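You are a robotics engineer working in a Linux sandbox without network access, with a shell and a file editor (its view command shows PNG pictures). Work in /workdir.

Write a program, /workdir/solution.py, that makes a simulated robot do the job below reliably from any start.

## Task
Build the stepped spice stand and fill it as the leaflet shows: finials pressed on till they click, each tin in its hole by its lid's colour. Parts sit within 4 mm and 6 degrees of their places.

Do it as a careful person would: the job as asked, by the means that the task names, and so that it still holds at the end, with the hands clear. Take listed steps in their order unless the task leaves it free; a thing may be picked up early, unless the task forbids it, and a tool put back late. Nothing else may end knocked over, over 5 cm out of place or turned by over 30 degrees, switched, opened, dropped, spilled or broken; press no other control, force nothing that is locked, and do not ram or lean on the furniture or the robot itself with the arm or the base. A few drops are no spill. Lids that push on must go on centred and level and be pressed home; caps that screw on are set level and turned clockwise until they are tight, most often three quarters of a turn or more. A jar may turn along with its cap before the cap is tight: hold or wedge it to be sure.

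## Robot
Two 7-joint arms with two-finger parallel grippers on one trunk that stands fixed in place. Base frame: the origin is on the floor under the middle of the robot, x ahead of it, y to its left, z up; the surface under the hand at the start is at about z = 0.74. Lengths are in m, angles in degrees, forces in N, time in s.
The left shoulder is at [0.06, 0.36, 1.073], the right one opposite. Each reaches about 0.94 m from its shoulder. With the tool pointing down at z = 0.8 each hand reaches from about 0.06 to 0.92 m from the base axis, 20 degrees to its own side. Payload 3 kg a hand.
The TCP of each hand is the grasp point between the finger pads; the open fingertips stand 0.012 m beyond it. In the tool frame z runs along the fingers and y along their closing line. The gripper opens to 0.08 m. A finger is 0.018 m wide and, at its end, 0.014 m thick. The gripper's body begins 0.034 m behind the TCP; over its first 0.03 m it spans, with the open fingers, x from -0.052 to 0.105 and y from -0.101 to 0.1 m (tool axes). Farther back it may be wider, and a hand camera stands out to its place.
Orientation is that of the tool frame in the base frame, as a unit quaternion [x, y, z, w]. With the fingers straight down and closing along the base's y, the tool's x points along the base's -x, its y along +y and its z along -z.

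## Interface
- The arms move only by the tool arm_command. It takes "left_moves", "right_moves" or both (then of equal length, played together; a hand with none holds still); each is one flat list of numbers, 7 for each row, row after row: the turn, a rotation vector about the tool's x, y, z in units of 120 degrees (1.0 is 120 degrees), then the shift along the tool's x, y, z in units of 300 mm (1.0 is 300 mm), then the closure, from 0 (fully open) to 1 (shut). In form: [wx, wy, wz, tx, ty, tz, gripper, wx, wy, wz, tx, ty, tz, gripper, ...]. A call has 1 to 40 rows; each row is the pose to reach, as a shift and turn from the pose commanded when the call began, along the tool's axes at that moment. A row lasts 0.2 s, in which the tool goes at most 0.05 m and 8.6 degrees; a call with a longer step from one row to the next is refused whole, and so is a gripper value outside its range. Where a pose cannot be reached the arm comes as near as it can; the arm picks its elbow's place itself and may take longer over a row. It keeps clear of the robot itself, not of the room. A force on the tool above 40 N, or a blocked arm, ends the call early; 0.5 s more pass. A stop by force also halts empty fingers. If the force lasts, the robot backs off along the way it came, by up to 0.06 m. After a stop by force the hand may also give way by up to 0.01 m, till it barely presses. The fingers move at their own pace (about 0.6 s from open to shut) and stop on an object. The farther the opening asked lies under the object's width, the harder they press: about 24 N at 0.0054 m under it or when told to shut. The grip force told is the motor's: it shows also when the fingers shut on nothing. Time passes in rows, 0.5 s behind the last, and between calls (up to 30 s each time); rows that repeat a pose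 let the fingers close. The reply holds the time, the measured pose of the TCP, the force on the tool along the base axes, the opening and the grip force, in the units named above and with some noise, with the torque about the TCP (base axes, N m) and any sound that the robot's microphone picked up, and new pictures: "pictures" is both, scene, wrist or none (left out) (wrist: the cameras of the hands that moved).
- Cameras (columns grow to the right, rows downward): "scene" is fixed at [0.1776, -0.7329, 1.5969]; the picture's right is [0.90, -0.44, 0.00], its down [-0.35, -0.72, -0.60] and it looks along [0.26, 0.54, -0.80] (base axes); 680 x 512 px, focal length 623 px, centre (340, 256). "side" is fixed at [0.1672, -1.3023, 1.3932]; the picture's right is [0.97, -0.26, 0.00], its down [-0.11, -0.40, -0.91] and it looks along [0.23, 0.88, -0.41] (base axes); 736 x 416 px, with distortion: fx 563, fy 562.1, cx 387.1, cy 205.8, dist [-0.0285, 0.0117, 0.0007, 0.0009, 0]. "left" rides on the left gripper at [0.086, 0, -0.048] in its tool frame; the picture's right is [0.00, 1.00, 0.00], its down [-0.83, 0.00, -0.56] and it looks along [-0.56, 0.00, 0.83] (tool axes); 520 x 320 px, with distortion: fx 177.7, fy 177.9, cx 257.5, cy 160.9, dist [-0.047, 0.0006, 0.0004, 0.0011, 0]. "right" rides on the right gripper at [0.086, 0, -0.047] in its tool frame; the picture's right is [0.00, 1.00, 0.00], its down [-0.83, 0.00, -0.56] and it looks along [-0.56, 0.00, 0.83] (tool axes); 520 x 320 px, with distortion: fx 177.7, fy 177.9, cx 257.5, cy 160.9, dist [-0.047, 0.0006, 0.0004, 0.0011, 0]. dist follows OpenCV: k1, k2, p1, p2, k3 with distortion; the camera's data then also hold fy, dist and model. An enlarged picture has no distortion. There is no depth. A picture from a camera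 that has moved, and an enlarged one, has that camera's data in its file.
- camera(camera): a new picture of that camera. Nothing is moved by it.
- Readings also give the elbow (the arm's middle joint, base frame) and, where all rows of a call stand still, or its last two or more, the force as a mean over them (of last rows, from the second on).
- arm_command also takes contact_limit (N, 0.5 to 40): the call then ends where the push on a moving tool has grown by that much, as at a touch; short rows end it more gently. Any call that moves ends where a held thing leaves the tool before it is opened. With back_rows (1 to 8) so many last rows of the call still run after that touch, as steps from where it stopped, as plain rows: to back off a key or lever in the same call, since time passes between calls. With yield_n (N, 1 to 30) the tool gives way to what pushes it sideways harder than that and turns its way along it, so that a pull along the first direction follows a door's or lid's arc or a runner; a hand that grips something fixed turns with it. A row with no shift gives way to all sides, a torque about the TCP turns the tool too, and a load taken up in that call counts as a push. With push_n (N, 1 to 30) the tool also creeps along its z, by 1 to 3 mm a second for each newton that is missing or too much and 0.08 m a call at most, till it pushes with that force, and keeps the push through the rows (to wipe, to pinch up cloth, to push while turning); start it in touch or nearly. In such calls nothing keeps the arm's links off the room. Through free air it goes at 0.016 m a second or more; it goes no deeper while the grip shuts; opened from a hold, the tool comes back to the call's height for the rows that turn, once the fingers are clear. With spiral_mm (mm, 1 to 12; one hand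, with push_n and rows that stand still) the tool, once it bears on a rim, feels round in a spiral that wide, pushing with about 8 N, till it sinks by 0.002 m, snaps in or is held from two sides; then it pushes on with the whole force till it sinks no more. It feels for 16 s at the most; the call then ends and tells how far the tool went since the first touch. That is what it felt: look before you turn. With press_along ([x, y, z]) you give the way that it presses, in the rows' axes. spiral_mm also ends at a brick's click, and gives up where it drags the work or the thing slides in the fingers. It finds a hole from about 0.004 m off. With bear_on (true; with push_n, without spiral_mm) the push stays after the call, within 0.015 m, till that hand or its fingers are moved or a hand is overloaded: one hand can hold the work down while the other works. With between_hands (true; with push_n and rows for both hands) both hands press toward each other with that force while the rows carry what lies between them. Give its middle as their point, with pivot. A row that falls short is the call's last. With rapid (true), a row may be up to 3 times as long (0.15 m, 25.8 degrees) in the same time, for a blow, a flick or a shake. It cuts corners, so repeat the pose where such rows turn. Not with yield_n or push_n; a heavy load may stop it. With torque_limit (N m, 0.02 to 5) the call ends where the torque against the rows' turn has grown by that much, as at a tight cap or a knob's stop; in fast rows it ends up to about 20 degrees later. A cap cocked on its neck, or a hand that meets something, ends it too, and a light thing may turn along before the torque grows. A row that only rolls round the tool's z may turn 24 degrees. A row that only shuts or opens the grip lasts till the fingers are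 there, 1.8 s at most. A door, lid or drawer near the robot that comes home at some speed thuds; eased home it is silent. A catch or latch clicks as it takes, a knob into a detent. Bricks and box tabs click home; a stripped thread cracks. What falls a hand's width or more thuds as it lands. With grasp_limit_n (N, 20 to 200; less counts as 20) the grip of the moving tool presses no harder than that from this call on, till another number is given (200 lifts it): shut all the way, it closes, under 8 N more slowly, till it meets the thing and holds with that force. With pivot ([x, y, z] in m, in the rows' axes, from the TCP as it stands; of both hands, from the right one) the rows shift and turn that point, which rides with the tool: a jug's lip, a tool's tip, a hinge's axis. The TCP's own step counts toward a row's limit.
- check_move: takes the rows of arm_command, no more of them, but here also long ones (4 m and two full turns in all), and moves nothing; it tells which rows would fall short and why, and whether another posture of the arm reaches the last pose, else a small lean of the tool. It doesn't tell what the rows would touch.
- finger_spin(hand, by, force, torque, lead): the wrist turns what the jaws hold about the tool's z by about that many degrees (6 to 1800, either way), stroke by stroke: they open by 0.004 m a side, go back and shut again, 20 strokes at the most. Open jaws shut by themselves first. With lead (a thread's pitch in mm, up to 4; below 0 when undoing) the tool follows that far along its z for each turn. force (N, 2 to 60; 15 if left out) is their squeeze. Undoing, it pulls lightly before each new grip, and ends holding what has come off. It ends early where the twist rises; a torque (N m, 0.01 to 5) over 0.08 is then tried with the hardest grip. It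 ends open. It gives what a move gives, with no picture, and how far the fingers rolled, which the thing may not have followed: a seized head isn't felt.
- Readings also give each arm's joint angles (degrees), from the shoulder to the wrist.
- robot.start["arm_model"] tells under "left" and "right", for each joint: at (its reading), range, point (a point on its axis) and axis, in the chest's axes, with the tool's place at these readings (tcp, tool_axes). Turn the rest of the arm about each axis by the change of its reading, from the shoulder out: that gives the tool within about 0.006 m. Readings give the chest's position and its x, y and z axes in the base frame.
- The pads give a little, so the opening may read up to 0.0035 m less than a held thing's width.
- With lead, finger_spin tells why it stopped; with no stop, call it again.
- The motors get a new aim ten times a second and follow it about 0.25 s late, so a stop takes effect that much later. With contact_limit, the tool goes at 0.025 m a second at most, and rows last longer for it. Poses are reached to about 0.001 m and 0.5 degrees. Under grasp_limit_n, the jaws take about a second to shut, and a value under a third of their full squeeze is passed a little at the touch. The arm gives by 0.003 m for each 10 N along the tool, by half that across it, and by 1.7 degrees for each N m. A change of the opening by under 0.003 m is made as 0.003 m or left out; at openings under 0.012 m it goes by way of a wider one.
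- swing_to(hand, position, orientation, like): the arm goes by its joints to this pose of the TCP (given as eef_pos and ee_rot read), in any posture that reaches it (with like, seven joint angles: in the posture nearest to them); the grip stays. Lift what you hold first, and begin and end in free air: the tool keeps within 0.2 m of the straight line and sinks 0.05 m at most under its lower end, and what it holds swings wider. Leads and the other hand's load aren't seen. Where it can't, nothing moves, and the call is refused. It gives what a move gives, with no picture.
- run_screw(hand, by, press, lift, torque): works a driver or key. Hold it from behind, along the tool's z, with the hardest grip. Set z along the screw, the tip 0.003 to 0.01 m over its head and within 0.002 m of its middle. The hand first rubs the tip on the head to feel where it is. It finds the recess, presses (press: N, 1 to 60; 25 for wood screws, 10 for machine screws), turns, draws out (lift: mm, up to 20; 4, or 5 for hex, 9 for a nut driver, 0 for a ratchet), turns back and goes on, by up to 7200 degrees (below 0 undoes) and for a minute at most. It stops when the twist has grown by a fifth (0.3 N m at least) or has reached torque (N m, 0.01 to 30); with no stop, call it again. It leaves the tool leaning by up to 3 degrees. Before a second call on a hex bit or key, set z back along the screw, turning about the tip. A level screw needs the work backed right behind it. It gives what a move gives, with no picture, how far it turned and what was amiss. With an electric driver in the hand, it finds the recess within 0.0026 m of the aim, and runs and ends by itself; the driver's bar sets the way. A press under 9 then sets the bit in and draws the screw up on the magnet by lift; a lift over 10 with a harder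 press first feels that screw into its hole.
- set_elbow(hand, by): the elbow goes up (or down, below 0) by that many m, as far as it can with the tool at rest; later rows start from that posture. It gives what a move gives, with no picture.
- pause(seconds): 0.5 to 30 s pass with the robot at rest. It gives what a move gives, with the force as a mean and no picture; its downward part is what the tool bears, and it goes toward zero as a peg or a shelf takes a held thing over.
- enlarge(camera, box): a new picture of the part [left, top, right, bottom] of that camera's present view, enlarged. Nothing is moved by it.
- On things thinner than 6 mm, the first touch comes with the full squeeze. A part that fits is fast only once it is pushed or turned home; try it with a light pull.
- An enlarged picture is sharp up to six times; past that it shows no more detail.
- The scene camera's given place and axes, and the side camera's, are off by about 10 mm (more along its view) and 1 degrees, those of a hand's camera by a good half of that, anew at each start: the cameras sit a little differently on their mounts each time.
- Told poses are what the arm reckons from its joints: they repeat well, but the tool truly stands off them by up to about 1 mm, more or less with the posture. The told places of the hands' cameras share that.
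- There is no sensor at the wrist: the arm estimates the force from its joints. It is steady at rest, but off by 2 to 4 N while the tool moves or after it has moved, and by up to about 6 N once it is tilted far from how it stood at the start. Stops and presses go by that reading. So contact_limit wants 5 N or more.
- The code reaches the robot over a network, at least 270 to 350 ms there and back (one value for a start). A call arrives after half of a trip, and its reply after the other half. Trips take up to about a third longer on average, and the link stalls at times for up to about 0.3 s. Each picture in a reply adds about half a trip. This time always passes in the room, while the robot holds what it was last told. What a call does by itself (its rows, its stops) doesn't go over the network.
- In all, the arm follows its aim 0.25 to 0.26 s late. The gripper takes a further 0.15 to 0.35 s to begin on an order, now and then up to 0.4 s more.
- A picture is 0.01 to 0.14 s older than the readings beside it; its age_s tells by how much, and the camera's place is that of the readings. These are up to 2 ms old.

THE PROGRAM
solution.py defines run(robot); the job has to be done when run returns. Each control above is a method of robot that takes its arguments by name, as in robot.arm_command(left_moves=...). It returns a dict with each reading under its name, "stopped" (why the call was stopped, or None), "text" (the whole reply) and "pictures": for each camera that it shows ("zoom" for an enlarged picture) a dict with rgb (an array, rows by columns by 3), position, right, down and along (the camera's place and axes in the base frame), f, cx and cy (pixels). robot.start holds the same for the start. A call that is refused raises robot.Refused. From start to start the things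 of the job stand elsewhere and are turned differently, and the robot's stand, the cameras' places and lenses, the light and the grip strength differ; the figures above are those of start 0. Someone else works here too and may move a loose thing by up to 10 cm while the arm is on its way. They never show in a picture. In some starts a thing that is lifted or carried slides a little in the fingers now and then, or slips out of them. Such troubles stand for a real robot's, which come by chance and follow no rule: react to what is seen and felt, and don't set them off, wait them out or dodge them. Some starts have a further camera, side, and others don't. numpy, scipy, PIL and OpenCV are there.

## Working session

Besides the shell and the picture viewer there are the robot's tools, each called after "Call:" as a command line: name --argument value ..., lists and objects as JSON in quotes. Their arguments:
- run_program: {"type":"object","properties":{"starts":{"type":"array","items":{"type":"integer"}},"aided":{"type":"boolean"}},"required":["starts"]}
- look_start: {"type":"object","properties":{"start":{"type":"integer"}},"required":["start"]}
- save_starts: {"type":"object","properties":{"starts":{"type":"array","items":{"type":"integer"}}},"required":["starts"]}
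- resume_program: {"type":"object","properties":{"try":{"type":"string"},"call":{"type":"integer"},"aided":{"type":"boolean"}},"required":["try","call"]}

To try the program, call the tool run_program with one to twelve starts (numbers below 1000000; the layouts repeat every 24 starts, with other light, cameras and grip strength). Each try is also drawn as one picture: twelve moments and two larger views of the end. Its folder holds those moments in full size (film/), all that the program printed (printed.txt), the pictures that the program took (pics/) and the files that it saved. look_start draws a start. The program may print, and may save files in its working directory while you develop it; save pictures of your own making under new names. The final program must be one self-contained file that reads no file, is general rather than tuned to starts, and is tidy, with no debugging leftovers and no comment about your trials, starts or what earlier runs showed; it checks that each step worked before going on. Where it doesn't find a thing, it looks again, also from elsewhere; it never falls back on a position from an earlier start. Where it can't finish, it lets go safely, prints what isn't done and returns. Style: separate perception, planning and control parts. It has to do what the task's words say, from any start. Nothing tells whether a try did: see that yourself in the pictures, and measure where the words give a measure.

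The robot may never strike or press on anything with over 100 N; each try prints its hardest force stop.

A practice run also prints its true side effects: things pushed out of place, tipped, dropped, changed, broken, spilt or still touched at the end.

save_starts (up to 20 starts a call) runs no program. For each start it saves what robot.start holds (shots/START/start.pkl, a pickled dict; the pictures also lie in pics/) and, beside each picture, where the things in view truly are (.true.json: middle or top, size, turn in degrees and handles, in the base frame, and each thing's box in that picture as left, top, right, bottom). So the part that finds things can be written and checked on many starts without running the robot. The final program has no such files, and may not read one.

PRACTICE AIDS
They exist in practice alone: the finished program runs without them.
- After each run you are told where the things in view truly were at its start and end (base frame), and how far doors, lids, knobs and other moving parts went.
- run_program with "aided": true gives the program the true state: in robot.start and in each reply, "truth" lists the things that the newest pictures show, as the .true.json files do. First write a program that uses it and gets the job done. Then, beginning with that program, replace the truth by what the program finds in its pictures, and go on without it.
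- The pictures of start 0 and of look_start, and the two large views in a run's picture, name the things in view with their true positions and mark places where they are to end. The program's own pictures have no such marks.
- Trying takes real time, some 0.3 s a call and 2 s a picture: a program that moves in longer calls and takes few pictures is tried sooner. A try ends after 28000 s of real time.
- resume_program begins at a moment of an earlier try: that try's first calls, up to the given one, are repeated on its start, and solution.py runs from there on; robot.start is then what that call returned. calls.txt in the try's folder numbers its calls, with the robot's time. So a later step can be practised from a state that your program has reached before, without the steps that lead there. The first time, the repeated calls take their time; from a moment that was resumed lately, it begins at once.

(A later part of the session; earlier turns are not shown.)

Call:
run_program --starts '[29,41,48,49,50,51,52,53,54,55]'

```text
start 29: the program ran to its end; ended at 516 s after 254 calls; force stops 0; side effects: none; picture: runs/033_start29/film.png
truly, at the start (base frame, m): rack plinth middle [0.459, -0.086, 0.769], turned -92.0 degrees; stepped side middle [0.442, -0.285, 0.799], turned -92.0 degrees; stepped side middle [0.441, -0.335, 0.799], turned -92.0 degrees; riser block middle [0.537, -0.458, 0.769], turned 158.0 degrees; holed rail middle [0.591, -0.09, 0.756], turned -92.0 degrees; holed rail middle [0.677, -0.093, 0.756], turned -92.0 degrees; basil tin middle [0.616, 0.122, 0.792], turned -107.0 degrees; caraway tin middle [0.471, 0.287, 0.758], turned 53.0 degrees; chilli tin middle [0.554, 0.291, 0.758], turned 179.0 degrees; fennel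 tin middle [0.684, 0.12, 0.792], turned -107.0 degrees; juniper tin middle [0.39, 0.202, 0.792], turned 132.0 degrees; mace tin middle [0.542, 0.112, 0.792], turned -133.0 degrees; mustard tin middle [0.684, 0.196, 0.792], turned 55.0 degrees; nigella tin middle [0.372, 0.133, 0.792], turned 160.0 degrees; sesame tin middle [0.618, 0.189, 0.792], turned -73.0 degrees; sumac tin middle [0.461, 0.12, 0.792], turned -12.0 degrees
truly, at the end (base frame, m): rack plinth middle [0.459, -0.086, 0.769], turned -92.0 degrees; stepped side middle [0.45, -0.199, 0.819], turned 88.0 degrees; stepped side middle [0.421, 0.084, 0.78], turned 89.0 degrees; riser block middle [0.537, -0.458, 0.769], turned 158.0 degrees; holed rail middle [0.591, -0.09, 0.756], turned -92.0 degrees; holed rail middle [0.677, -0.093, 0.756], turned -92.0 degrees; basil tin middle [0.616, 0.122, 0.792], turned -107.0 degrees; caraway tin middle [0.471, 0.287, 0.758], turned 53.0 degrees; chilli tin middle [0.554, 0.291, 0.758], turned 179.0 degrees; fennel tin middle [0.684, 0.12, 0.792], turned -107.0 degrees; juniper tin middle [0.39, 0.202, 0.792], turned 132.0 degrees; mace tin middle [0.542, 0.112, 0.792], turned -133.0 degrees; mustard tin middle [0.684, 0.196, 0.792], turned 55.0 degrees; nigella tin middle [0.372, 0.133, 0.792], turned 160.0 degrees; sesame tin middle [0.618, 0.189, 0.792], turned -73.0 degrees; sumac tin middle [0.483, 0.17, 0.77], turned -22.0 degrees
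left side: the stepped side slipped out of the fingers
left side: the right arm fell short
left side: the left arm fell short
left side: the left arm fell short
left side: the left arm fell short
left side: the left arm fell short
left side: the left arm fell short
left side: the right arm fell short
not done: left side, right side, riser, front rail, back rail, front left finial, front right finial, back left finial, back right finial, green tin, brown tin, red tin, teal tin, blue tin, orange tin, yellow tin, black tin, white tin, purple tin
seated 0 t 515.5 cpu 47

start 41: the program ran to its end; ended at 692 s after 381 calls; force stops 0; side effects: none; picture: runs/033_start41/film.png
truly, at the start (base frame, m): rack plinth middle [0.514, -0.045, 0.769], turned -90.0 degrees; stepped side middle [0.504, -0.245, 0.799], turned -90.0 degrees; stepped side middle [0.504, -0.295, 0.799], turned -90.0 degrees; riser block middle [0.686, -0.415, 0.769], turned 157.0 degrees; holed rail middle [0.647, -0.045, 0.756], turned -90.0 degrees; holed rail middle [0.757, -0.044, 0.756], turned 84.0 degrees; basil tin middle [0.665, 0.168, 0.792], turned -105.0 degrees; caraway tin middle [0.519, 0.268, 0.792], turned 93.0 degrees; chilli tin middle [0.591, 0.256, 0.792], turned -125.0 degrees; fennel tin middle [0.737, 0.207, 0.792], turned -13.0 degrees; juniper tin middle [0.444, 0.255, 0.792], turned -31.0 degrees; mace tin middle [0.597, 0.168, 0.792], turned -71.0 degrees; mustard tin middle [0.762, 0.337, 0.758], turned -180.0 degrees; nigella tin middle [0.461, 0.168, 0.792], turned -88.0 degrees; sesame tin middle [0.705, 0.289, 0.78], turned 165.0 degrees; sumac tin middle [0.529, 0.168, 0.792], turned -105.0 degrees
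truly, at the end (base frame, m): rack plinth middle [0.514, -0.045, 0.769], turned -90.0 degrees; stepped side middle [0.514, -0.183, 0.807], turned -90.0 degrees; stepped side middle [0.513, 0.092, 0.807], turned -90.0 degrees; riser block middle [0.545, -0.045, 0.789], turned -90.0 degrees; holed rail middle [0.482, -0.045, 0.806], turned 90.0 degrees; holed rail middle [0.544, -0.046, 0.841], turned 90.0 degrees; basil tin middle [0.544, 0.056, 0.847], turned -135.0 degrees; caraway tin middle [0.544, 0.005, 0.847], turned 63.0 degrees; chilli tin middle [0.544, -0.045, 0.847], turned -155.0 degrees; fennel tin middle [0.544, -0.097, 0.847], turned -43.0 degrees; juniper tin middle [0.544, -0.148, 0.847], turned -61.0 degrees; mace tin middle [0.483, 0.056, 0.812], turned -41.0 degrees; mustard tin middle [0.483, 0.005, 0.812], turned -57.0 degrees; nigella tin middle [0.484, -0.045, 0.812], turned -163.0 degrees; sesame tin middle [0.483, -0.098, 0.812], turned 164.0 degrees; sumac tin middle [0.483, -0.148, 0.812], turned -75.0 degrees
riser: the riser block slipped out of the fingers
yellow tin: the yellow tin isn't where it was
the stand is built and filled
seated 19 t 691.4 cpu 61

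start 48: the program ran to its end; ended at 1061 s after 561 calls; force stops 0; side effects: none; picture: runs/033_start48/film.png
truly, at the start (base frame, m): rack plinth middle [0.407, -0.065, 0.769], turned -92.0 degrees; stepped side middle [0.392, -0.265, 0.799], turned -92.0 degrees; stepped side middle [0.391, -0.315, 0.799], turned -92.0 degrees; riser block middle [0.448, -0.472, 0.768], turned -71.0 degrees; holed rail middle [0.54, -0.069, 0.756], turned -92.0 degrees; holed rail middle [0.643, -0.068, 0.756], turned -99.0 degrees; basil tin middle [0.564, 0.144, 0.792], turned -107.0 degrees; caraway tin middle [0.43, 0.214, 0.792], turned -90.0 degrees; chilli tin middle [0.499, 0.225, 0.792], turned -1.0 degrees; fennel tin middle [0.663, 0.122, 0.792], turned -6.0 degrees; juniper tin middle [0.362, 0.216, 0.792], turned -90.0 degrees; mace tin middle [0.496, 0.146, 0.792], turned -73.0 degrees; mustard tin middle [0.651, 0.238, 0.792], turned -158.0 degrees; nigella tin middle [0.33, 0.156, 0.792], turned -135.0 degrees; sesame tin middle [0.566, 0.211, 0.792], turned -73.0 degrees; sumac tin middle [0.388, 0.147, 0.792], turned 82.0 degrees
truly, at the end (base frame, m): rack plinth middle [0.408, -0.065, 0.769], turned -91.0 degrees; stepped side middle [0.411, 0.072, 0.807], turned -91.0 degrees; stepped side middle [0.405, -0.202, 0.807], turned -92.0 degrees; riser block middle [0.439, -0.066, 0.789], turned -91.0 degrees; holed rail middle [0.378, -0.064, 0.806], turned 89.0 degrees; holed rail middle [0.44, -0.066, 0.841], turned -91.0 degrees; basil tin middle [0.443, 0.037, 0.847], turned -154.0 degrees; caraway tin middle [0.442, -0.014, 0.847], turned -136.0 degrees; chilli tin middle [0.44, -0.065, 0.847], turned -32.0 degrees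; fennel tin middle [0.438, -0.116, 0.847], turned -37.0 degrees; juniper tin middle [0.437, -0.167, 0.847], turned -106.0 degrees; mace tin middle [0.379, 0.038, 0.812], turned -30.0 degrees; mustard tin middle [0.379, -0.012, 0.812], turned -144.0 degrees; nigella tin middle [0.378, -0.063, 0.812], turned 149.0 degrees; sesame tin middle [0.377, -0.114, 0.812], turned -149.0 degrees; sumac tin middle [0.385, 0.032, 0.892], turned 55.0 degrees
purple tin: the purple tin slipped out of the fingers
not done: purple tin
seated 18 t 1060.5 cpu 168

start 49: the program ran to its end; ended at 644 s after 366 calls; force stops 0; side effects: none; picture: runs/033_start49/film.png
truly, at the start (base frame, m): rack plinth middle [0.456, -0.049, 0.769], turned -91.0 degrees; stepped side middle [0.442, -0.249, 0.799], turned -91.0 degrees; stepped side middle [0.441, -0.299, 0.799], turned -91.0 degrees; riser block middle [0.503, -0.449, 0.768], turned -152.0 degrees; holed rail middle [0.589, -0.052, 0.756], turned -91.0 degrees; holed rail middle [0.675, -0.054, 0.756], turned -91.0 degrees; basil tin middle [0.611, 0.161, 0.792], turned -106.0 degrees; caraway tin middle [0.454, 0.247, 0.792], turned -56.0 degrees; chilli tin middle [0.533, 0.255, 0.792], turned -87.0 degrees; fennel tin middle [0.703, 0.15, 0.792], turned 94.0 degrees; juniper tin middle [0.371, 0.261, 0.792], turned -168.0 degrees; mace tin middle [0.537, 0.19, 0.792], turned -21.0 degrees; mustard tin middle [0.7, 0.26, 0.792], turned 25.0 degrees; nigella tin middle [0.413, 0.15, 0.792], turned 90.0 degrees; sesame tin middle [0.613, 0.254, 0.792], turned 132.0 degrees; sumac tin middle [0.475, 0.164, 0.792], turned -106.0 degrees
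truly, at the end (base frame, m): rack plinth middle [0.456, -0.049, 0.769], turned -91.0 degrees; stepped side middle [0.458, 0.087, 0.807], turned -91.0 degrees; stepped side middle [0.453, -0.186, 0.807], turned -91.0 degrees; riser block middle [0.487, -0.049, 0.789], turned -91.0 degrees; holed rail middle [0.425, -0.049, 0.806], turned 89.0 degrees; holed rail middle [0.487, -0.051, 0.841], turned -91.0 degrees; basil tin middle [0.488, 0.05, 0.847], turned -107.0 degrees; caraway tin middle [0.488, -0.001, 0.847], turned -58.0 degrees; chilli tin middle [0.488, -0.052, 0.847], turned -118.0 degrees; fennel tin middle [0.487, -0.101, 0.847], turned 62.0 degrees; juniper tin middle [0.485, -0.153, 0.847], turned 161.0 degrees; mace tin middle [0.428, 0.053, 0.812], turned -7.0 degrees; mustard tin middle [0.427, 0.002, 0.812], turned 22.0 degrees; nigella tin middle [0.427, -0.049, 0.812], turned 59.0 degrees; sesame tin middle [0.426, -0.1, 0.812], turned 146.0 degrees; sumac tin middle [0.424, -0.151, 0.812], turned -168.0 degrees
left side: the stepped side slipped out of the fingers
riser: the riser block slipped out of the fingers
the stand is built and filled
seated 19 t 644.0 cpu 53

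start 50: the program ran to its end; ended at 726 s after 394 calls; force stops 0; side effects: none; picture: runs/033_start50/film.png
truly, at the start (base frame, m): rack plinth middle [0.361, -0.088, 0.769], turned -87.0 degrees; stepped side middle [0.36, -0.288, 0.799], turned -87.0 degrees; stepped side middle [0.363, -0.338, 0.799], turned -87.0 degrees; riser block middle [0.399, -0.49, 0.767], turned 155.0 degrees; holed rail middle [0.494, -0.082, 0.756], turned -87.0 degrees; holed rail middle [0.58, -0.078, 0.756], turned -87.0 degrees; basil tin middle [0.501, 0.119, 0.792], turned -143.0 degrees; caraway tin middle [0.342, 0.292, 0.758], turned -179.0 degrees; chilli tin middle [0.432, 0.195, 0.792], turned -68.0 degrees; fennel tin middle [0.58, 0.108, 0.792], turned -153.0 degrees; juniper tin middle [0.268, 0.209, 0.792], turned 87.0 degrees; mace tin middle [0.435, 0.129, 0.792], turned -68.0 degrees; mustard tin middle [0.561, 0.232, 0.792], turned 1.0 degrees; nigella tin middle [0.299, 0.122, 0.792], turned -85.0 degrees; sesame tin middle [0.499, 0.199, 0.792], turned -68.0 degrees; sumac tin middle [0.358, 0.134, 0.792], turned -98.0 degrees
truly, at the end (base frame, m): rack plinth middle [0.362, -0.088, 0.769], turned -87.0 degrees; stepped side middle [0.355, 0.049, 0.807], turned -88.0 degrees; stepped side middle [0.368, -0.225, 0.807], turned -88.0 degrees; riser block middle [0.393, -0.087, 0.789], turned -88.0 degrees; holed rail middle [0.393, -0.087, 0.841], turned 93.0 degrees; holed rail middle [0.331, -0.089, 0.806], turned -87.0 degrees; basil tin middle [0.387, 0.016, 0.847], turned 160.0 degrees; caraway tin middle [0.39, -0.037, 0.847], turned -158.0 degrees; chilli tin middle [0.392, -0.088, 0.847], turned -127.0 degrees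; fennel tin middle [0.394, -0.139, 0.847], turned 164.0 degrees; juniper tin middle [0.396, -0.188, 0.847], turned 45.0 degrees; mace tin middle [0.327, 0.013, 0.812], turned -156.0 degrees; mustard tin middle [0.329, -0.038, 0.812], turned 59.0 degrees; nigella tin middle [0.331, -0.089, 0.812], turned -175.0 degrees; sesame tin middle [0.332, -0.14, 0.812], turned -126.0 degrees; sumac tin middle [0.335, -0.191, 0.812], turned -155.0 degrees
back right finial: no way to take the back right finial
yellow tin: the yellow tin slipped out of the fingers
the stand is built and filled
seated 19 t 726.0 cpu 83

start 51: the program ran to its end; ended at 684 s after 373 calls; force stops 0; side effects: none; picture: runs/033_start51/film.png
truly, at the start (base frame, m): rack plinth middle [0.408, -0.043, 0.769], turned -90.0 degrees; stepped side middle [0.399, -0.243, 0.799], turned -90.0 degrees; stepped side middle [0.4, -0.293, 0.799], turned -90.0 degrees; riser block middle [0.57, -0.391, 0.769], turned -6.0 degrees; holed rail middle [0.541, -0.042, 0.756], turned -90.0 degrees; holed rail middle [0.627, -0.041, 0.756], turned -90.0 degrees; basil tin middle [0.564, 0.154, 0.792], turned -136.0 degrees; caraway tin middle [0.421, 0.237, 0.792], turned -88.0 degrees; chilli tin middle [0.49, 0.341, 0.758], turned -178.0 degrees; fennel tin middle [0.625, 0.172, 0.792], turned -105.0 degrees; juniper tin middle [0.327, 0.291, 0.78], turned 39.0 degrees; mace tin middle [0.489, 0.171, 0.792], turned -71.0 degrees; mustard tin middle [0.625, 0.239, 0.792], turned -105.0 degrees; nigella tin middle [0.332, 0.21, 0.792], turned -160.0 degrees; sesame tin middle [0.557, 0.239, 0.792], turned -71.0 degrees; sumac tin middle [0.403, 0.167, 0.792], turned -139.0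 degrees
truly, at the end (base frame, m): rack plinth middle [0.407, -0.043, 0.769], turned -90.0 degrees; stepped side middle [0.407, 0.094, 0.807], turned -90.0 degrees; stepped side middle [0.406, -0.18, 0.807], turned -90.0 degrees; riser block middle [0.438, -0.044, 0.789], turned 90.0 degrees; holed rail middle [0.376, -0.044, 0.806], turned 90.0 degrees; holed rail middle [0.437, -0.044, 0.841], turned -90.0 degrees; basil tin middle [0.437, 0.057, 0.847], turned -90.0 degrees; caraway tin middle [0.437, 0.006, 0.847], turned -102.0 degrees; chilli tin middle [0.438, -0.045, 0.847], turned -62.0 degrees; fennel tin middle [0.437, -0.095, 0.847], turned -135.0 degrees; juniper tin middle [0.437, -0.146, 0.847], turned 9.0 degrees; mace tin middle [0.376, 0.059, 0.812], turned -26.0 degrees; mustard tin middle [0.375, 0.008, 0.812], turned -90.0 degrees; nigella tin middle [0.376, -0.043, 0.812], turned 141.0 degrees; sesame tin middle [0.376, -0.095, 0.812], turned -145.0 degrees; sumac tin middle [0.376, -0.145, 0.812], turned 161.0 degrees
yellow tin: the yellow tin slipped out of the fingers
the stand is built and filled
seated 19 t 683.4 cpu 58

start 52: the program ran to its end; ended at 607 s after 334 calls; force stops 0; side effects: none; picture: runs/033_start52/film.png
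truly, at the start (base frame, m): rack plinth middle [0.452, 0.024, 0.769], turned -90.0 degrees; stepped side middle [0.443, -0.176, 0.799], turned -90.0 degrees; stepped side middle [0.444, -0.226, 0.799], turned -90.0 degrees; riser block middle [0.497, -0.379, 0.768], turned -87.0 degrees; holed rail middle [0.585, 0.025, 0.756], turned -90.0 degrees; holed rail middle [0.701, 0.0, 0.756], turned 100.0 degrees; basil tin middle [0.601, 0.238, 0.792], turned -105.0 degrees; caraway tin middle [0.465, 0.304, 0.792], turned -88.0 degrees; chilli tin middle [0.533, 0.305, 0.792], turned -71.0 degrees; fennel tin middle [0.669, 0.239, 0.792], turned -105.0 degrees; juniper tin middle [0.386, 0.323, 0.792], turned -179.0 degrees; mace tin middle [0.533, 0.238, 0.792], turned -71.0 degrees; mustard tin middle [0.702, 0.321, 0.792], turned 163.0 degrees; nigella tin middle [0.38, 0.266, 0.792], turned -13.0 degrees; sesame tin middle [0.601, 0.305, 0.792], turned -71.0 degrees; sumac tin middle [0.465, 0.237, 0.792], turned -105.0 degrees
truly, at the end (base frame, m): rack plinth middle [0.452, 0.024, 0.769], turned -90.0 degrees; stepped side middle [0.452, 0.161, 0.807], turned -89.0 degrees; stepped side middle [0.453, -0.114, 0.807], turned -90.0 degrees; riser block middle [0.483, 0.024, 0.789], turned -90.0 degrees; holed rail middle [0.422, 0.023, 0.806], turned -90.0 degrees; holed rail middle [0.484, 0.024, 0.841], turned 90.0 degrees; basil tin middle [0.484, 0.125, 0.847], turned -135.0 degrees; caraway tin middle [0.484, 0.075, 0.847], turned -118.0 degrees; chilli tin middle [0.484, 0.023, 0.847], turned -116.0 degrees; fennel tin middle [0.484, -0.027, 0.847], turned -149.0 degrees; juniper tin middle [0.485, -0.078, 0.847], turned 152.0 degrees; mace tin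 middle [0.422, 0.124, 0.812], turned -40.0 degrees; mustard tin middle [0.423, 0.074, 0.812], turned 163.0 degrees; nigella tin middle [0.423, 0.023, 0.812], turned -88.0 degrees; sesame tin middle [0.423, -0.029, 0.812], turned -161.0 degrees; sumac tin middle [0.423, -0.079, 0.812], turned -89.0 degrees
the stand is built and filled
seated 19 t 606.5 cpu 53

start 53: the program ran to its end; ended at 675 s after 363 calls; force stops 0; side effects: none; picture: runs/033_start53/film.png
truly, at the start (base frame, m): rack plinth middle [0.459, -0.086, 0.769], turned -92.0 degrees; stepped side middle [0.442, -0.285, 0.799], turned -92.0 degrees; stepped side middle [0.441, -0.335, 0.799], turned -92.0 degrees; riser block middle [0.537, -0.458, 0.769], turned 158.0 degrees; holed rail middle [0.591, -0.09, 0.756], turned -92.0 degrees; holed rail middle [0.677, -0.093, 0.756], turned -92.0 degrees; basil tin middle [0.616, 0.122, 0.792], turned -107.0 degrees; caraway tin middle [0.471, 0.287, 0.758], turned 53.0 degrees; chilli tin middle [0.554, 0.291, 0.758], turned 179.0 degrees; fennel tin middle [0.684, 0.12, 0.792], turned -107.0 degrees; juniper tin middle [0.39, 0.202, 0.792], turned 132.0 degrees; mace tin middle [0.542, 0.112, 0.792], turned -133.0 degrees; mustard tin middle [0.684, 0.196, 0.792], turned 55.0 degrees; nigella tin middle [0.372, 0.133, 0.792], turned 160.0 degrees; sesame tin middle [0.618, 0.189, 0.792], turned -73.0 degrees; sumac tin middle [0.461, 0.12, 0.792], turned -12.0 degrees
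truly, at the end (base frame, m): rack plinth middle [0.458, -0.086, 0.769], turned -92.0 degrees; stepped side middle [0.453, -0.223, 0.807], turned -92.0 degrees; stepped side middle [0.462, 0.05, 0.807], turned -92.0 degrees; riser block middle [0.488, -0.088, 0.789], turned -92.0 degrees; holed rail middle [0.488, -0.088, 0.841], turned 88.0 degrees; holed rail middle [0.426, -0.085, 0.806], turned -92.0 degrees; basil tin middle [0.491, 0.013, 0.847], turned -64.0 degrees; caraway tin middle [0.49, -0.037, 0.847], turned -122.0 degrees; chilli tin middle [0.489, -0.087, 0.847], turned 7.0 degrees; fennel tin middle [0.487, -0.138, 0.847], turned -138.0 degrees; juniper tin middle [0.485, -0.19, 0.847], turned 100.0 degrees; mace tin middle [0.43, 0.017, 0.812], turned -90.0 degrees; mustard tin middle [0.428, -0.034, 0.812], turned 68.0 degrees; nigella tin middle [0.427, -0.085, 0.812], turned 99.0 degrees; sesame tin middle [0.425, -0.136, 0.812], turned -150.0 degrees; sumac tin middle [0.424, -0.187, 0.812], turned -74.0 degrees
the stand is built and filled
seated 19 t 674.7 cpu 53

start 54: the program ran to its end; ended at 822 s after 443 calls; force stops 0; side effects: none; picture: runs/033_start54/film.png
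truly, at the start (base frame, m): rack plinth middle [0.354, -0.156, 0.769], turned -91.0 degrees; stepped side middle [0.34, -0.356, 0.799], turned -91.0 degrees; stepped side middle [0.339, -0.406, 0.799], turned -91.0 degrees; riser block middle [0.524, -0.519, 0.769], turned 5.0 degrees; holed rail middle [0.487, -0.158, 0.756], turned -91.0 degrees; holed rail middle [0.573, -0.16, 0.756], turned -91.0 degrees; basil tin middle [0.509, 0.054, 0.792], turned -106.0 degrees; caraway tin middle [0.369, 0.144, 0.792], turned 152.0 degrees; chilli tin middle [0.432, 0.151, 0.792], turned -81.0 degrees; fennel tin middle [0.583, 0.09, 0.792], turned 170.0 degrees; juniper tin middle [0.271, 0.155, 0.792], turned 110.0 degrees; mace tin middle [0.441, 0.056, 0.792], turned -72.0 degrees; mustard tin middle [0.615, 0.207, 0.758], turned 1.0 degrees; nigella tin middle [0.305, 0.058, 0.792], turned -89.0 degrees; sesame tin middle [0.538, 0.152, 0.792], turned -26.0 degrees; sumac tin middle [0.382, 0.059, 0.792], turned 107.0 degrees
truly, at the end (base frame, m): rack plinth middle [0.355, -0.156, 0.769], turned -92.0 degrees; stepped side middle [0.35, -0.292, 0.807], turned -92.0 degrees; stepped side middle [0.358, -0.018, 0.807], turned -92.0 degrees; riser block middle [0.386, -0.156, 0.789], turned 88.0 degrees; holed rail middle [0.385, -0.156, 0.841], turned 89.0 degrees; holed rail middle [0.323, -0.154, 0.806], turned -91.0 degrees; basil tin middle [0.388, -0.054, 0.847], turned -153.0 degrees; caraway tin middle [0.387, -0.105, 0.847], turned 165.0 degrees; chilli tin middle [0.385, -0.156, 0.847], turned -98.0 degrees; fennel tin middle [0.384, -0.207, 0.847], turned 139.0 degrees; juniper tin middle [0.382, -0.258, 0.847], turned 64.0 degrees; mace tin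 middle [0.326, -0.053, 0.812], turned 166.0 degrees; mustard tin middle [0.324, -0.103, 0.812], turned -160.0 degrees; nigella tin middle [0.324, -0.154, 0.812], turned -151.0 degrees; sesame tin middle [0.322, -0.204, 0.812], turned -72.0 degrees; sumac tin middle [0.321, -0.256, 0.812], turned 31.0 degrees
back right finial: the finial isn't where it was
purple tin: the purple tin doesn't go into its place
purple tin: the right arm fell short
the stand is built and filled
seated 19 t 822.0 cpu 81

start 55: the program ran to its end; ended at 684 s after 371 calls; force stops 0; side effects: none; picture: runs/033_start55/film.png
truly, at the start (base frame, m): rack plinth middle [0.421, -0.104, 0.769], turned -87.0 degrees; stepped side middle [0.423, -0.304, 0.799], turned -87.0 degrees; stepped side middle [0.425, -0.354, 0.799], turned -87.0 degrees; riser block middle [0.539, -0.482, 0.769], turned -32.0 degrees; holed rail middle [0.554, -0.096, 0.756], turned -87.0 degrees; holed rail middle [0.64, -0.091, 0.756], turned -87.0 degrees; basil tin middle [0.596, 0.092, 0.792], turned 178.0 degrees; caraway tin middle [0.428, 0.2, 0.792], turned -12.0 degrees; chilli tin middle [0.488, 0.181, 0.792], turned -68.0 degrees; fennel tin middle [0.65, 0.104, 0.792], turned -80.0 degrees; juniper tin middle [0.32, 0.273, 0.758], turned -177.0 degrees; mace tin middle [0.492, 0.114, 0.792], turned -68.0 degrees; mustard tin middle [0.655, 0.175, 0.792], turned 148.0 degrees; nigella tin middle [0.356, 0.106, 0.792], turned -85.0 degrees; sesame tin middle [0.554, 0.213, 0.792], turned 168.0 degrees; sumac tin middle [0.424, 0.11, 0.792], turned -102.0 degrees
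truly, at the end (base frame, m): rack plinth middle [0.42, -0.104, 0.769], turned -87.0 degrees; stepped side middle [0.429, -0.242, 0.807], turned -87.0 degrees; stepped side middle [0.413, 0.032, 0.807], turned -87.0 degrees; riser block middle [0.451, -0.103, 0.789], turned 93.0 degrees; holed rail middle [0.452, -0.104, 0.841], turned 94.0 degrees; holed rail middle [0.39, -0.107, 0.806], turned -87.0 degrees; basil tin middle [0.444, -0.003, 0.847], turned -164.0 degrees; caraway tin middle [0.447, -0.054, 0.847], turned -54.0 degrees; chilli tin middle [0.451, -0.105, 0.847], turned -65.0 degrees; fennel tin middle [0.454, -0.156, 0.847], turned -107.0 degrees; juniper tin middle [0.459, -0.206, 0.847], turned -18.0 degrees; mace tin middle [0.384, -0.005, 0.812], turned -4.0 degrees; mustard tin middle [0.388, -0.055, 0.812], turned 166.0 degrees; nigella tin middle [0.392, -0.107, 0.812], turned -126.0 degrees; sesame tin middle [0.394, -0.158, 0.812], turned 98.0 degrees; sumac tin middle [0.397, -0.209, 0.812], turned -143.0 degrees
front left finial: the front left finial doesn't sit in its place
back right finial: the finial isn't where it was
the stand is built and filled
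seated 19 t 683.6 cpu 59
```

```bash
cd /workdir/dev; W=210 ./tr 033_start29 | grep -v " check \| swi " | head -70
```

```text
 66.4 c38 SURVEY {} [-0.02 -1.01 -3.55 0.16 -0.06 -0.49] [-2.22 -2.86 -4.7 -0.31 0.48 0.58] cpu 25
 91.4 c41 TAKE stepped side right 4.0 [12. 0. 66.] at [440.07 -335.69 799.39] lean 0 -3 -2
 101.1 c45 TOOK stepped side moved [0.95 1.28 -0.16 -0.01 -0.01 0.8] cr 0.81 #20
 105.4 c46 TROUBLE insert the stepped side slipped out of the fingers
 112.0 c52 INSPECT [0.46 0.05] gone ['purple tin'] new [('stepped side', [419.0, 87.0, 780.0], 91), ('purple tin', [483.0, 172.0, 771.0], 90)] missing {} #22
 112.0 c54 TAKE stepped side right 2.8 [12. 0. 66.] at [441.53 -285.36 799.17] lean 0 -2 -2
 134.2 c58 TOOK stepped side moved [1.08 0.98 0.28 0.14 -0.1 0.07] cr 0.81 #25
 137.9 c60 sight left side slid [0.34 0.88 -0.01 -0.28 -0.04 -0.28] stand [0.13 -0.02 -0.25 0.04] goal [0.02 -0.02 -0.18 0.04] off [0.25 1.22 37.54 0.14 -0.11 0.35] cr 0.7 0.89 #26
 147.7 c67 UNTANGLED [449.7 -300.7 1140.2 0. 180. 0.]
 147.7 c67 TROUBLE insert the right arm fell short
 161.9 c73 SETDOWN
 173.9 c80 INSPECT [0.48 0.05] gone [] new [] missing {} #28
 179.6 c83 TAKE stepped side left 3.1 [12. 0. 66.] at [449.75 -197.21 819.07] lean 0 178 -2
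 194.0 c88 TOOK stepped side moved [-2.53 1.12 2.47 -0.29 0.89 -0.08] cr 0.67 #31
 201.2 c91 sight left side slid [-1. 0.17 1.97 -0.36 -1.87 -0.13] stand [-0.19 -1.04 -0.01 0.02] goal [-0.23 -1.04 0.02 0.02] off [3.28 0.84 35.25 0.13 -1.91 -0.12] cr 0.72 0.87 #32
 210.3 c98 UNTANGLED [450.5 299.8 1140. -0.36 -179.88 0.36]
 210.3 c98 TROUBLE insert the left arm fell short
 224.3 c104 SETDOWN
 236.6 c111 INSPECT [0.47 0.05] gone [] new [] missing {} #34
 236.6 c113 TAKE stepped side left 2.2 [12. 0. 66.] at [456.37 11.76 819.77] lean 0 178 -2
 251.3 c118 TOOK stepped side moved [0.34 -0.41 -0.58 -0.62 -0.54 -0.3] cr 0.76 #37
 258.4 c121 sight left side slid [-0.01 0.16 -0.55 -0.52 -0.21 -0.23] stand [-0.09 0.37 -0.07 0.08] goal [-0.29 0.36 -0.03 0.08] off [0.98 1.14 37.51 0.6 -0.24 0.22] cr 0.67 0.88 #38
 268.3 c128 UNTANGLED [449.9 300.4 1139.9 -0.18 -179.66 -0.]
 268.3 c128 TROUBLE insert the left arm fell short
 282.4 c134 SETDOWN
 294.3 c141 INSPECT [0.47 0.05] gone [] new [] missing {} #40
 294.3 c143 TAKE stepped side left 2.9 [12. 0. 66.] at [457.72 11.84 820.46] lean 0 178 -2
 308.7 c148 TOOK stepped side moved [0.36 -0.33 -1.44 -0.42 -0.47 -0.2] cr 0.78 #43
 315.9 c151 sight left side slid [0.08 0.15 0.09 -0.53 -0.19 -0.26] stand [0.09 0.35 -0.1 0.08] goal [-0.09 0.34 -0.06 0.08] off [0.38 1.07 37.37 0.55 -0.33 -0.12] cr 0.68 0.86 #44
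 325.8 c158 UNTANGLED [449.9 299.7 1139.6 0.18 180. 0.18]
 325.8 c158 TROUBLE insert the left arm fell short
 340.0 c164 SETDOWN
 352.3 c171 INSPECT [0.47 0.05] gone [] new [] missing {} #46
 352.3 c173 TAKE stepped side left 3.5 [12. 0. 66.] at [456.39 11.29 819.63] lean 0 -2 178
 362.1 c177 TOOK stepped side moved [-1.19 -0.46 -1.16 -0.22 0.27 -0.11] cr 0.68 #49
 369.3 c180 sight left side slid [0.71 0.43 0.09 0.43 -0.2 -0.41] stand [-0.4 -0.06 0.04 -0.03] goal [-0.33 -0.06 0.01 -0.03] off [1.26 0.88 37.26 0.52 0.23 0.28] cr 0.7 0.83 #50
 381.1 c187 UNTANGLED [449.9 300. 1140.1 -0. -179.89 -0.18]
 381.1 c187 TROUBLE insert the left arm fell short
 392.2 c192 SETDOWN
 399.1 c198 INSPECT [0.47 0.05] gone [] new [] missing {} #52
 399.1 c200 TAKE stepped side left 3.9 [12. 0. 66.] at [456.25 9.91 819.87] lean 0 178 -2
 413.4 c205 TOOK stepped side moved [0.06 -0.49 -0.7 -0.59 -0.42 -0.28] cr 0.75 #55
 420.5 c208 sight left side slid [0.48 0.15 0.02 -0.48 -0.22 -0.22] stand [0.15 0.2 -0.15 0.01] goal [0.12 0.2 -0.14 0.01] off [-0.24 0.61 37.65 0.48 -0.07 0.32] cr 0.67 0.87 #56
 430.6 c215 UNTANGLED [450.3 299.1 1140. 0.36 180. -0.36]
 430.6 c215 TROUBLE insert the left arm fell short
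 445.5 c221 SETDOWN
 458.5 c228 INSPECT [0.48 0.05] gone [] new [] missing {} #58
 462.7 c231 TAKE stepped side right 4.0 [12. 0. 66.] at [457.29 12.53 819.83] lean 0 178 -2
 475.9 c236 TOOK stepped side moved [0.43 -1.09 -0.19 0.22 -0.25 0.02] cr 0.74 #61
 483.0 c239 sight left side slid [0.09 0.95 0.39 -0.58 -0.54 -0.36] stand [0.06 1.23 -0.18 0.12] goal [-0.22 1.23 -0.16 0.12] off [1.44 0.38 36.87 0.62 -0.58 0.13] cr 0.73 0.89 #62
 494.5 c246 UNTANGLED [450.1 -299.9 1140.1 -0.36 179.88 0.18]
 494.5 c246 TROUBLE insert the right arm fell short
 508.3 c252 SETDOWN
 515.5 c254 END 0
```

View /workdir/runs/033_start29/film.png

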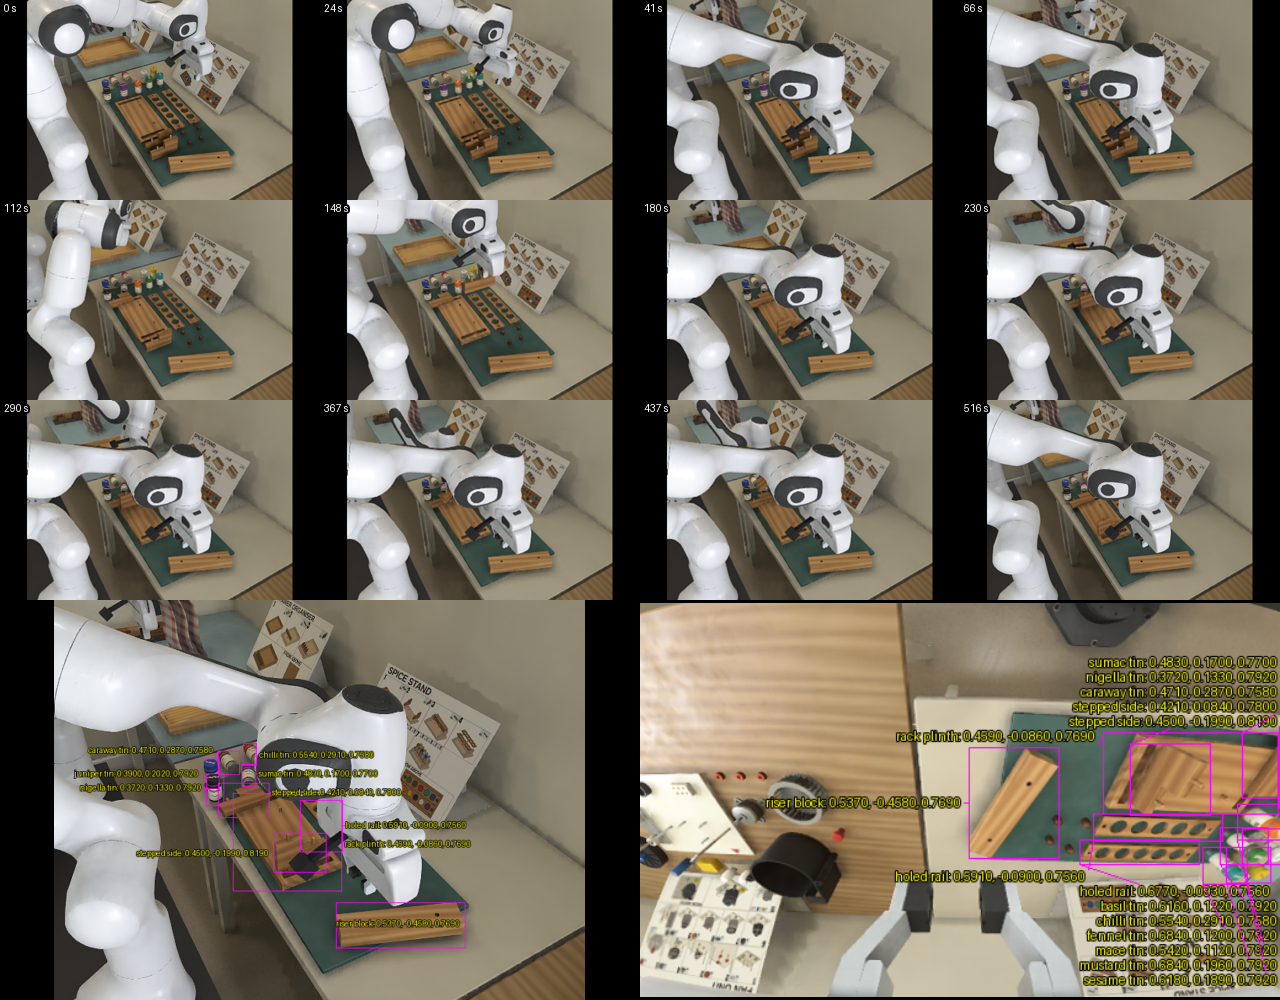

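```bash
cd /workdir/dev; W=200 ./tr 033_start48 | grep -A14 "TAKE purple" | head -24; echo; W=200 ./tr 033_start50 | grep -B3 -A12 "no way"; echo; W=200 ./tr 033_start54 | grep -A32 "TAKE purple" | head -42; echo;  W=200 ./tr 033_start55 | grep -B7 -A10 "doesn't sit"
```

```text
 577.6 c323 TAKE purple tin left 4.7 [0. 0. 77.] at [387.36 148.19 792.69] lean 0 -75 -136
 589.7 c327 TOOK purple tin moved [0.86 -0.9 -1.17 -0.1 0.11 0.27] cr 0.81 [0.45 0.41 4.33] #106
 592.5 c328 TROUBLE insert the purple tin slipped out of the fingers
 601.7 c334 INSPECT [0.38 -0.05] gone [] new [] missing {'tin': 1} #108
 614.9 c340 INSPECT [0.38 -0.04] gone [] new [] missing {'tin': 1} #111
 628.5 c346 INSPECT [0.63 -0.04] gone [] new [] missing {'tin': 1} #114
 642.8 c353 INSPECT [0.38 -0.3] gone [] new [] missing {'tin': 1} #117
 659.2 c360 INSPECT [0.38 0.22] gone [] new [] missing {'tin': 1} #120
 674.1 c367 INSPECT [0.63 -0.3] gone [] new [] missing {'tin': 1} #123
 688.7 c374 INSPECT [0.63 0.22] gone [] new [] missing {'tin': 1} #126
 698.4 c380 INSPECT [0.38 0.44] gone [] new [] missing {'tin': 1} #129
 709.5 c387 INSPECT [0.38 -0.56] gone [] new [] missing {'tin': 1} #132
 722.6 c394 INSPECT [0.63 0.44] gone [] new [] missing {'tin': 1} #135
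 734.5 c401 INSPECT [0.63 -0.56] gone [] new [] missing {'tin': 1} #138
 744.6 c407 INSPECT [0.41 -0.06] gone [] new [] missing {'tin': 1} #141

 300.1 c172 sight back left finial slid [-0.2 0.09 0.05 -0.06 0.56 -0.] stand [0.63 0.07 0.32 0.25] goal [0.18 0.12 0.37 0.25] off [-1.38 1.23 13.88 -0.46 -0.01 0.] cr 0.62 0.66 #63
 303.4 c173 INSERTED back left finial [0.39 0.01 -0.15 -0.05 0.05 0.]
 306.7 c176 SEATED back left finial True [0.33 -0.34 0.41 0.06 -0.19 -0.] 0.72 #64 cpu 36
 306.7 c176 TROUBLE bring no way to take the back right finial
 319.0 c182 INSPECT [0.42 -0.22] gone ['finial'] new [] missing {'finial': 1} #66
 330.9 c188 INSPECT [0.33 -0.33] gone [] new [] missing {'finial': 1} #69
 341.3 c194 INSPECT [0.33 -0.07] gone [] new [] missing {'finial': 1} #72
 354.3 c200 INSPECT [0.58 -0.33] gone [] new [('finial', [592.0, -256.0, 764.0], 0)] missing {} #75
 354.3 c202 TAKE finial right 1.6 [0. 0. 17.] at [591.87 -255.81 763.67] lean 0 60 63
 363.6 c206 TOOK finial moved [0.41 -0. -0.52 0.03 -0.04 0.] cr 0.9 #78
 366.9 c208 sight back right finial slid [-0.6 -0.05 0.52 0. -0.68 0.] stand [0.48 0.98 0.06 -0.06] goal [0.18 0.78 -0.1 -0.06] off [0.26 1.49 33.91 0.67 -0.28 -0.] cr 0.7 0.69 #79
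 369.0 c210 sight back right finial slid [-0.44 -0.17 0.12 0.03 0.48 0.] stand [0.16 -0.09 -0.23 0.03] goal [0.14 -0.03 -0.24 0.03] off [0.27 1.46 14.43 -0.23 0.21 -0.] cr 0.56 0.68 #80
 372.2 c211 INSERTED back right finial [0.16 -0.4 1.14 -0.17 0.14 -0.]
 375.4 c214 SEATED back right finial True [0.13 0.59 0.46 0.25 0.47 -0.] 0.7 #81 cpu 54
 384.2 c218 PRESSED True
 384.2 c219 SEATED back right finial True [0.12 0.13 0.18 0.1 0.19 -0.] 0.65 #82 cpu 54

 698.3 c375 TAKE purple tin right 5.0 [0. 0. 77.] at [382.2 58.73 792.81] lean 0 120 43
 710.4 c379 TOOK purple tin moved [-1.13 0.6 -1.4 -0.1 -0.22 -0.28] cr 0.8 [0.34 0.37 4.37] #113
 715.1 c381 sight purple tin slid [1.35 0.52 0.04 -0.04 0.74 -0.] stand [0.04 -0.29 0.03 -0.05] goal [0.08 -0.34 0.1 -0.05] off [-1.61 -0.58 63.36 -0.47 0.7 0.] cr 0.79 0.66 #114
 717.6 c383 sight purple tin slid [0.31 0.02 -0.33 -0.03 -0.11 0.] stand [0.14 0.82 -0.02 -0.06] goal [0.19 0.3 -0.05 -0.06] off [-0.36 0.19 44.77 0.08 0.21 0.] cr 0.83 0.65 #115
 723.9 c386 FELT purple tin [-0.12 0.06 31.19 -0.02 0.26 0.] -> [-0.03 -0.02 25.19 0.08 0.31 0.]
 727.6 c389 sight purple tin slid [-0.32 0. 0.31 0.11 0.13 -0.] stand [-0.17 -0.47 0.06 -0.01] goal [-0.31 -0.36 0.1 -0.01] off [1.03 0.51 62.67 -0.08 0.19 0.] cr 0.78 0.67 #116
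 730.1 c391 sight purple tin slid [0.32 -0.03 -0.3 -0.14 -0.16 0.] stand [-0.07 0.56 -0.19 -0.02] goal [-0.04 0.43 -0.23 -0.02] off [-0.54 0.56 44.1 0.13 0.2 0.] cr 0.83 0.63 #117
 737.5 c394 FELT purple tin [0.68 0.3 35.9 -0.16 -0.21 0.] -> [0.33 0.2 26.01 -0.06 -0.17 0.]
 740.2 c397 sight purple tin slid [-0.34 -0.02 0.35 -0.02 0.19 -0.] stand [0.15 -0.29 0.2 0.04] goal [0.23 -0.25 0.23 0.04] off [0.37 1.02 63.4 -0.32 -0.08 0.] cr 0.79 0.67 #118
 742.8 c399 sight purple tin slid [0.34 0.04 -0.36 0.01 -0.15 0.] stand [-0.04 0.29 -0.16 -0.05] goal [-0.04 0.06 -0.24 -0.05] off [0.46 0.01 44.42 -0.24 -0.19 0.] cr 0.82 0.62 #119
 750.2 c402 FELT purple tin [-0.02 0.22 31.04 -0.04 0.25 0.] -> [0.28 0.18 19.74 -0.04 0.25 0.]
 753.5 c404 TROUBLE insert the purple tin doesn't go into its place
 763.2 c411 swi r 1 [0 0 0] {'hand': 'right', 'position': [0.45, -0.3, 1.14], 'like': [1.9, -2.2, -0.5, 128.9, 0.0, 53.3, 1.5], 'orientation': [0.0, 1.0, 0.0, 6.123233995736766e-17]} -> [450.3 -300. 1
 763.2 c411 UNTANGLED [450.3 -300. 1139.8 0.36 -180. -0.36]
 763.2 c411 TROUBLE set_down the right arm fell short
 772.7 c416 SETDOWN
 780.7 c422 INSPECT [0.33 -0.35] gone [] new [] missing {} #122
 780.7 c424 TAKE purple tin right 5.4 [0. 0. 68.] at [468.54 -309.58 791.78] lean 0 13 43
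 792.5 c428 TOOK purple tin moved [-0.15 -0.26 -0.13 -0.09 -0.15 0.12] cr 0.82 [0.49 0.58 4.63] #125
 796.6 c430 sight purple tin slid [0.47 0.54 -0.23 0.29 0.32 -0.] stand [-0.32 0.12 -0. -0.01] goal [-0.33 0.18 -0.02 -0.01] off [-0.16 -0.31 64.11 -0.53 -0.01 0.] cr 0.77 0.64 #126
 799.1 c432 sight purple tin slid [0.07 0.04 -0.09 -0.02 -0.08 0.] stand [0.48 0.5 -0.01 -0.03] goal [0.5 0.27 -0.05 -0.03] off [-0.44 0.7 44.34 0.19 0.07 0.] cr 0.84 0.6 #127
 804.3 c433 INSERTED purple tin [0.21 0.56 4.49 0.19 0.03 0.]
 807.8 c436 SEATED purple tin True [0.43 0.69 0.65 -0.64 0.28 -0.] 0.83 #128 cpu 79
 815.9 c442 INSPECT [0.35 -0.15] gone [] new [] missing {} #129
 815.9 c442 CHECK [0.69 0.63 0.74 0.66 0.8 0.61 0.59 0.56 0.62 0.81] [1.2 0.4 0.8 0.5 0.4 2.1 2.7 1.7 1.9 1.6]
 822.0 c443 END 19

 230.8 c128 TAKE finial right 2.1 [0. 0. 17.] at [594.37 -272.05 763.8] lean 0 45 138
 240.8 c132 TOOK finial moved [2.14 -1.34 0.28 0. -0. 0.] cr 0.93 #52
 245.5 c134 sight front left finial slid [-2.07 -1.03 0.33 0.1 -1.61 0.] stand [0.16 0.17 -0.08 -0.02] goal [0.1 0.09 -0.09 -0.02] off [-1.21 0.75 33.56 1.23 1.08 -0.] cr 0.87 0.9 #53
 247.6 c136 sight front left finial slid [1.11 -0.1 -0.92 0.05 0.31 0.01] stand [0.14 -0.04 0.12 -0.03] goal [0.03 -0.02 0.14 -0.03] off [0.5 -3.13 14.73 -0.07 -0.24 -0.] cr 0.87 0.91 #54
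 261.2 c139 FELT front left finial [0.2 -0.07 8.82 -0. -0.24 -0.] -> [-4.14 2.02 1.41 -0.35 -0.47 -0.]
 261.2 c139 INSERTED front left finial [-4.14 2.02 1.41 -0.35 -0.47 -0.]
 264.5 c142 SEATED front left finial False [-1.49 -1.15 -0.14 -0.02 0.03 -0.] 0.05 #55 cpu 32
 266.8 c143 TROUBLE bring the front left finial doesn't sit in its place
 276.4 c149 INSPECT [0.39 0.03] gone [] new [] missing {} #57
 288.4 c153 PRESSED True
 288.4 c154 SEATED front left finial True [-0.15 0.13 0.41 0.06 0. 0.] 0.94 #60 cpu 33
 288.4 c156 TAKE finial right 1.6 [0. 0. 17.] at [586.61 -332.4 764.26] lean 0 45 48
 298.4 c160 TOOK finial moved [2.23 -1.8 0.15 0. -0.01 0.] cr 0.93 #61
 301.9 c162 sight front right finial slid [-1.69 -1.13 0.24 0.32 -1.5 0.01] stand [0.32 0.46 -0.38 0.13] goal [0.47 0.03 -0.45 0.13] off [1. 0.76 34.29 0.81 -1.02 0.] cr 0.91 0.8 #62
 304.0 c164 sight front right finial slid [0.33 -0.19 -0.2 0.02 -0.16 0.01] stand [0.13 -0.07 0.05 -0.08] goal [0.09 0.39 0.07 -0.08] off [-1.18 -1.32 14.56 -0. 0. 0.] cr 0.79 0.84 #63
 307.2 c165 INSERTED front right finial [1.07 0.4 1. 0.17 0.05 0.]
 310.5 c168 SEATED front right finial True [0.04 -0.17 -0.11 0.16 0.18 0.] 0.85 #64 cpu 33
 310.5 c170 TAKE finial right 2.3 [0. 0. 17.] at [675.57 -279.1 764.39] lean 0 45 93
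```

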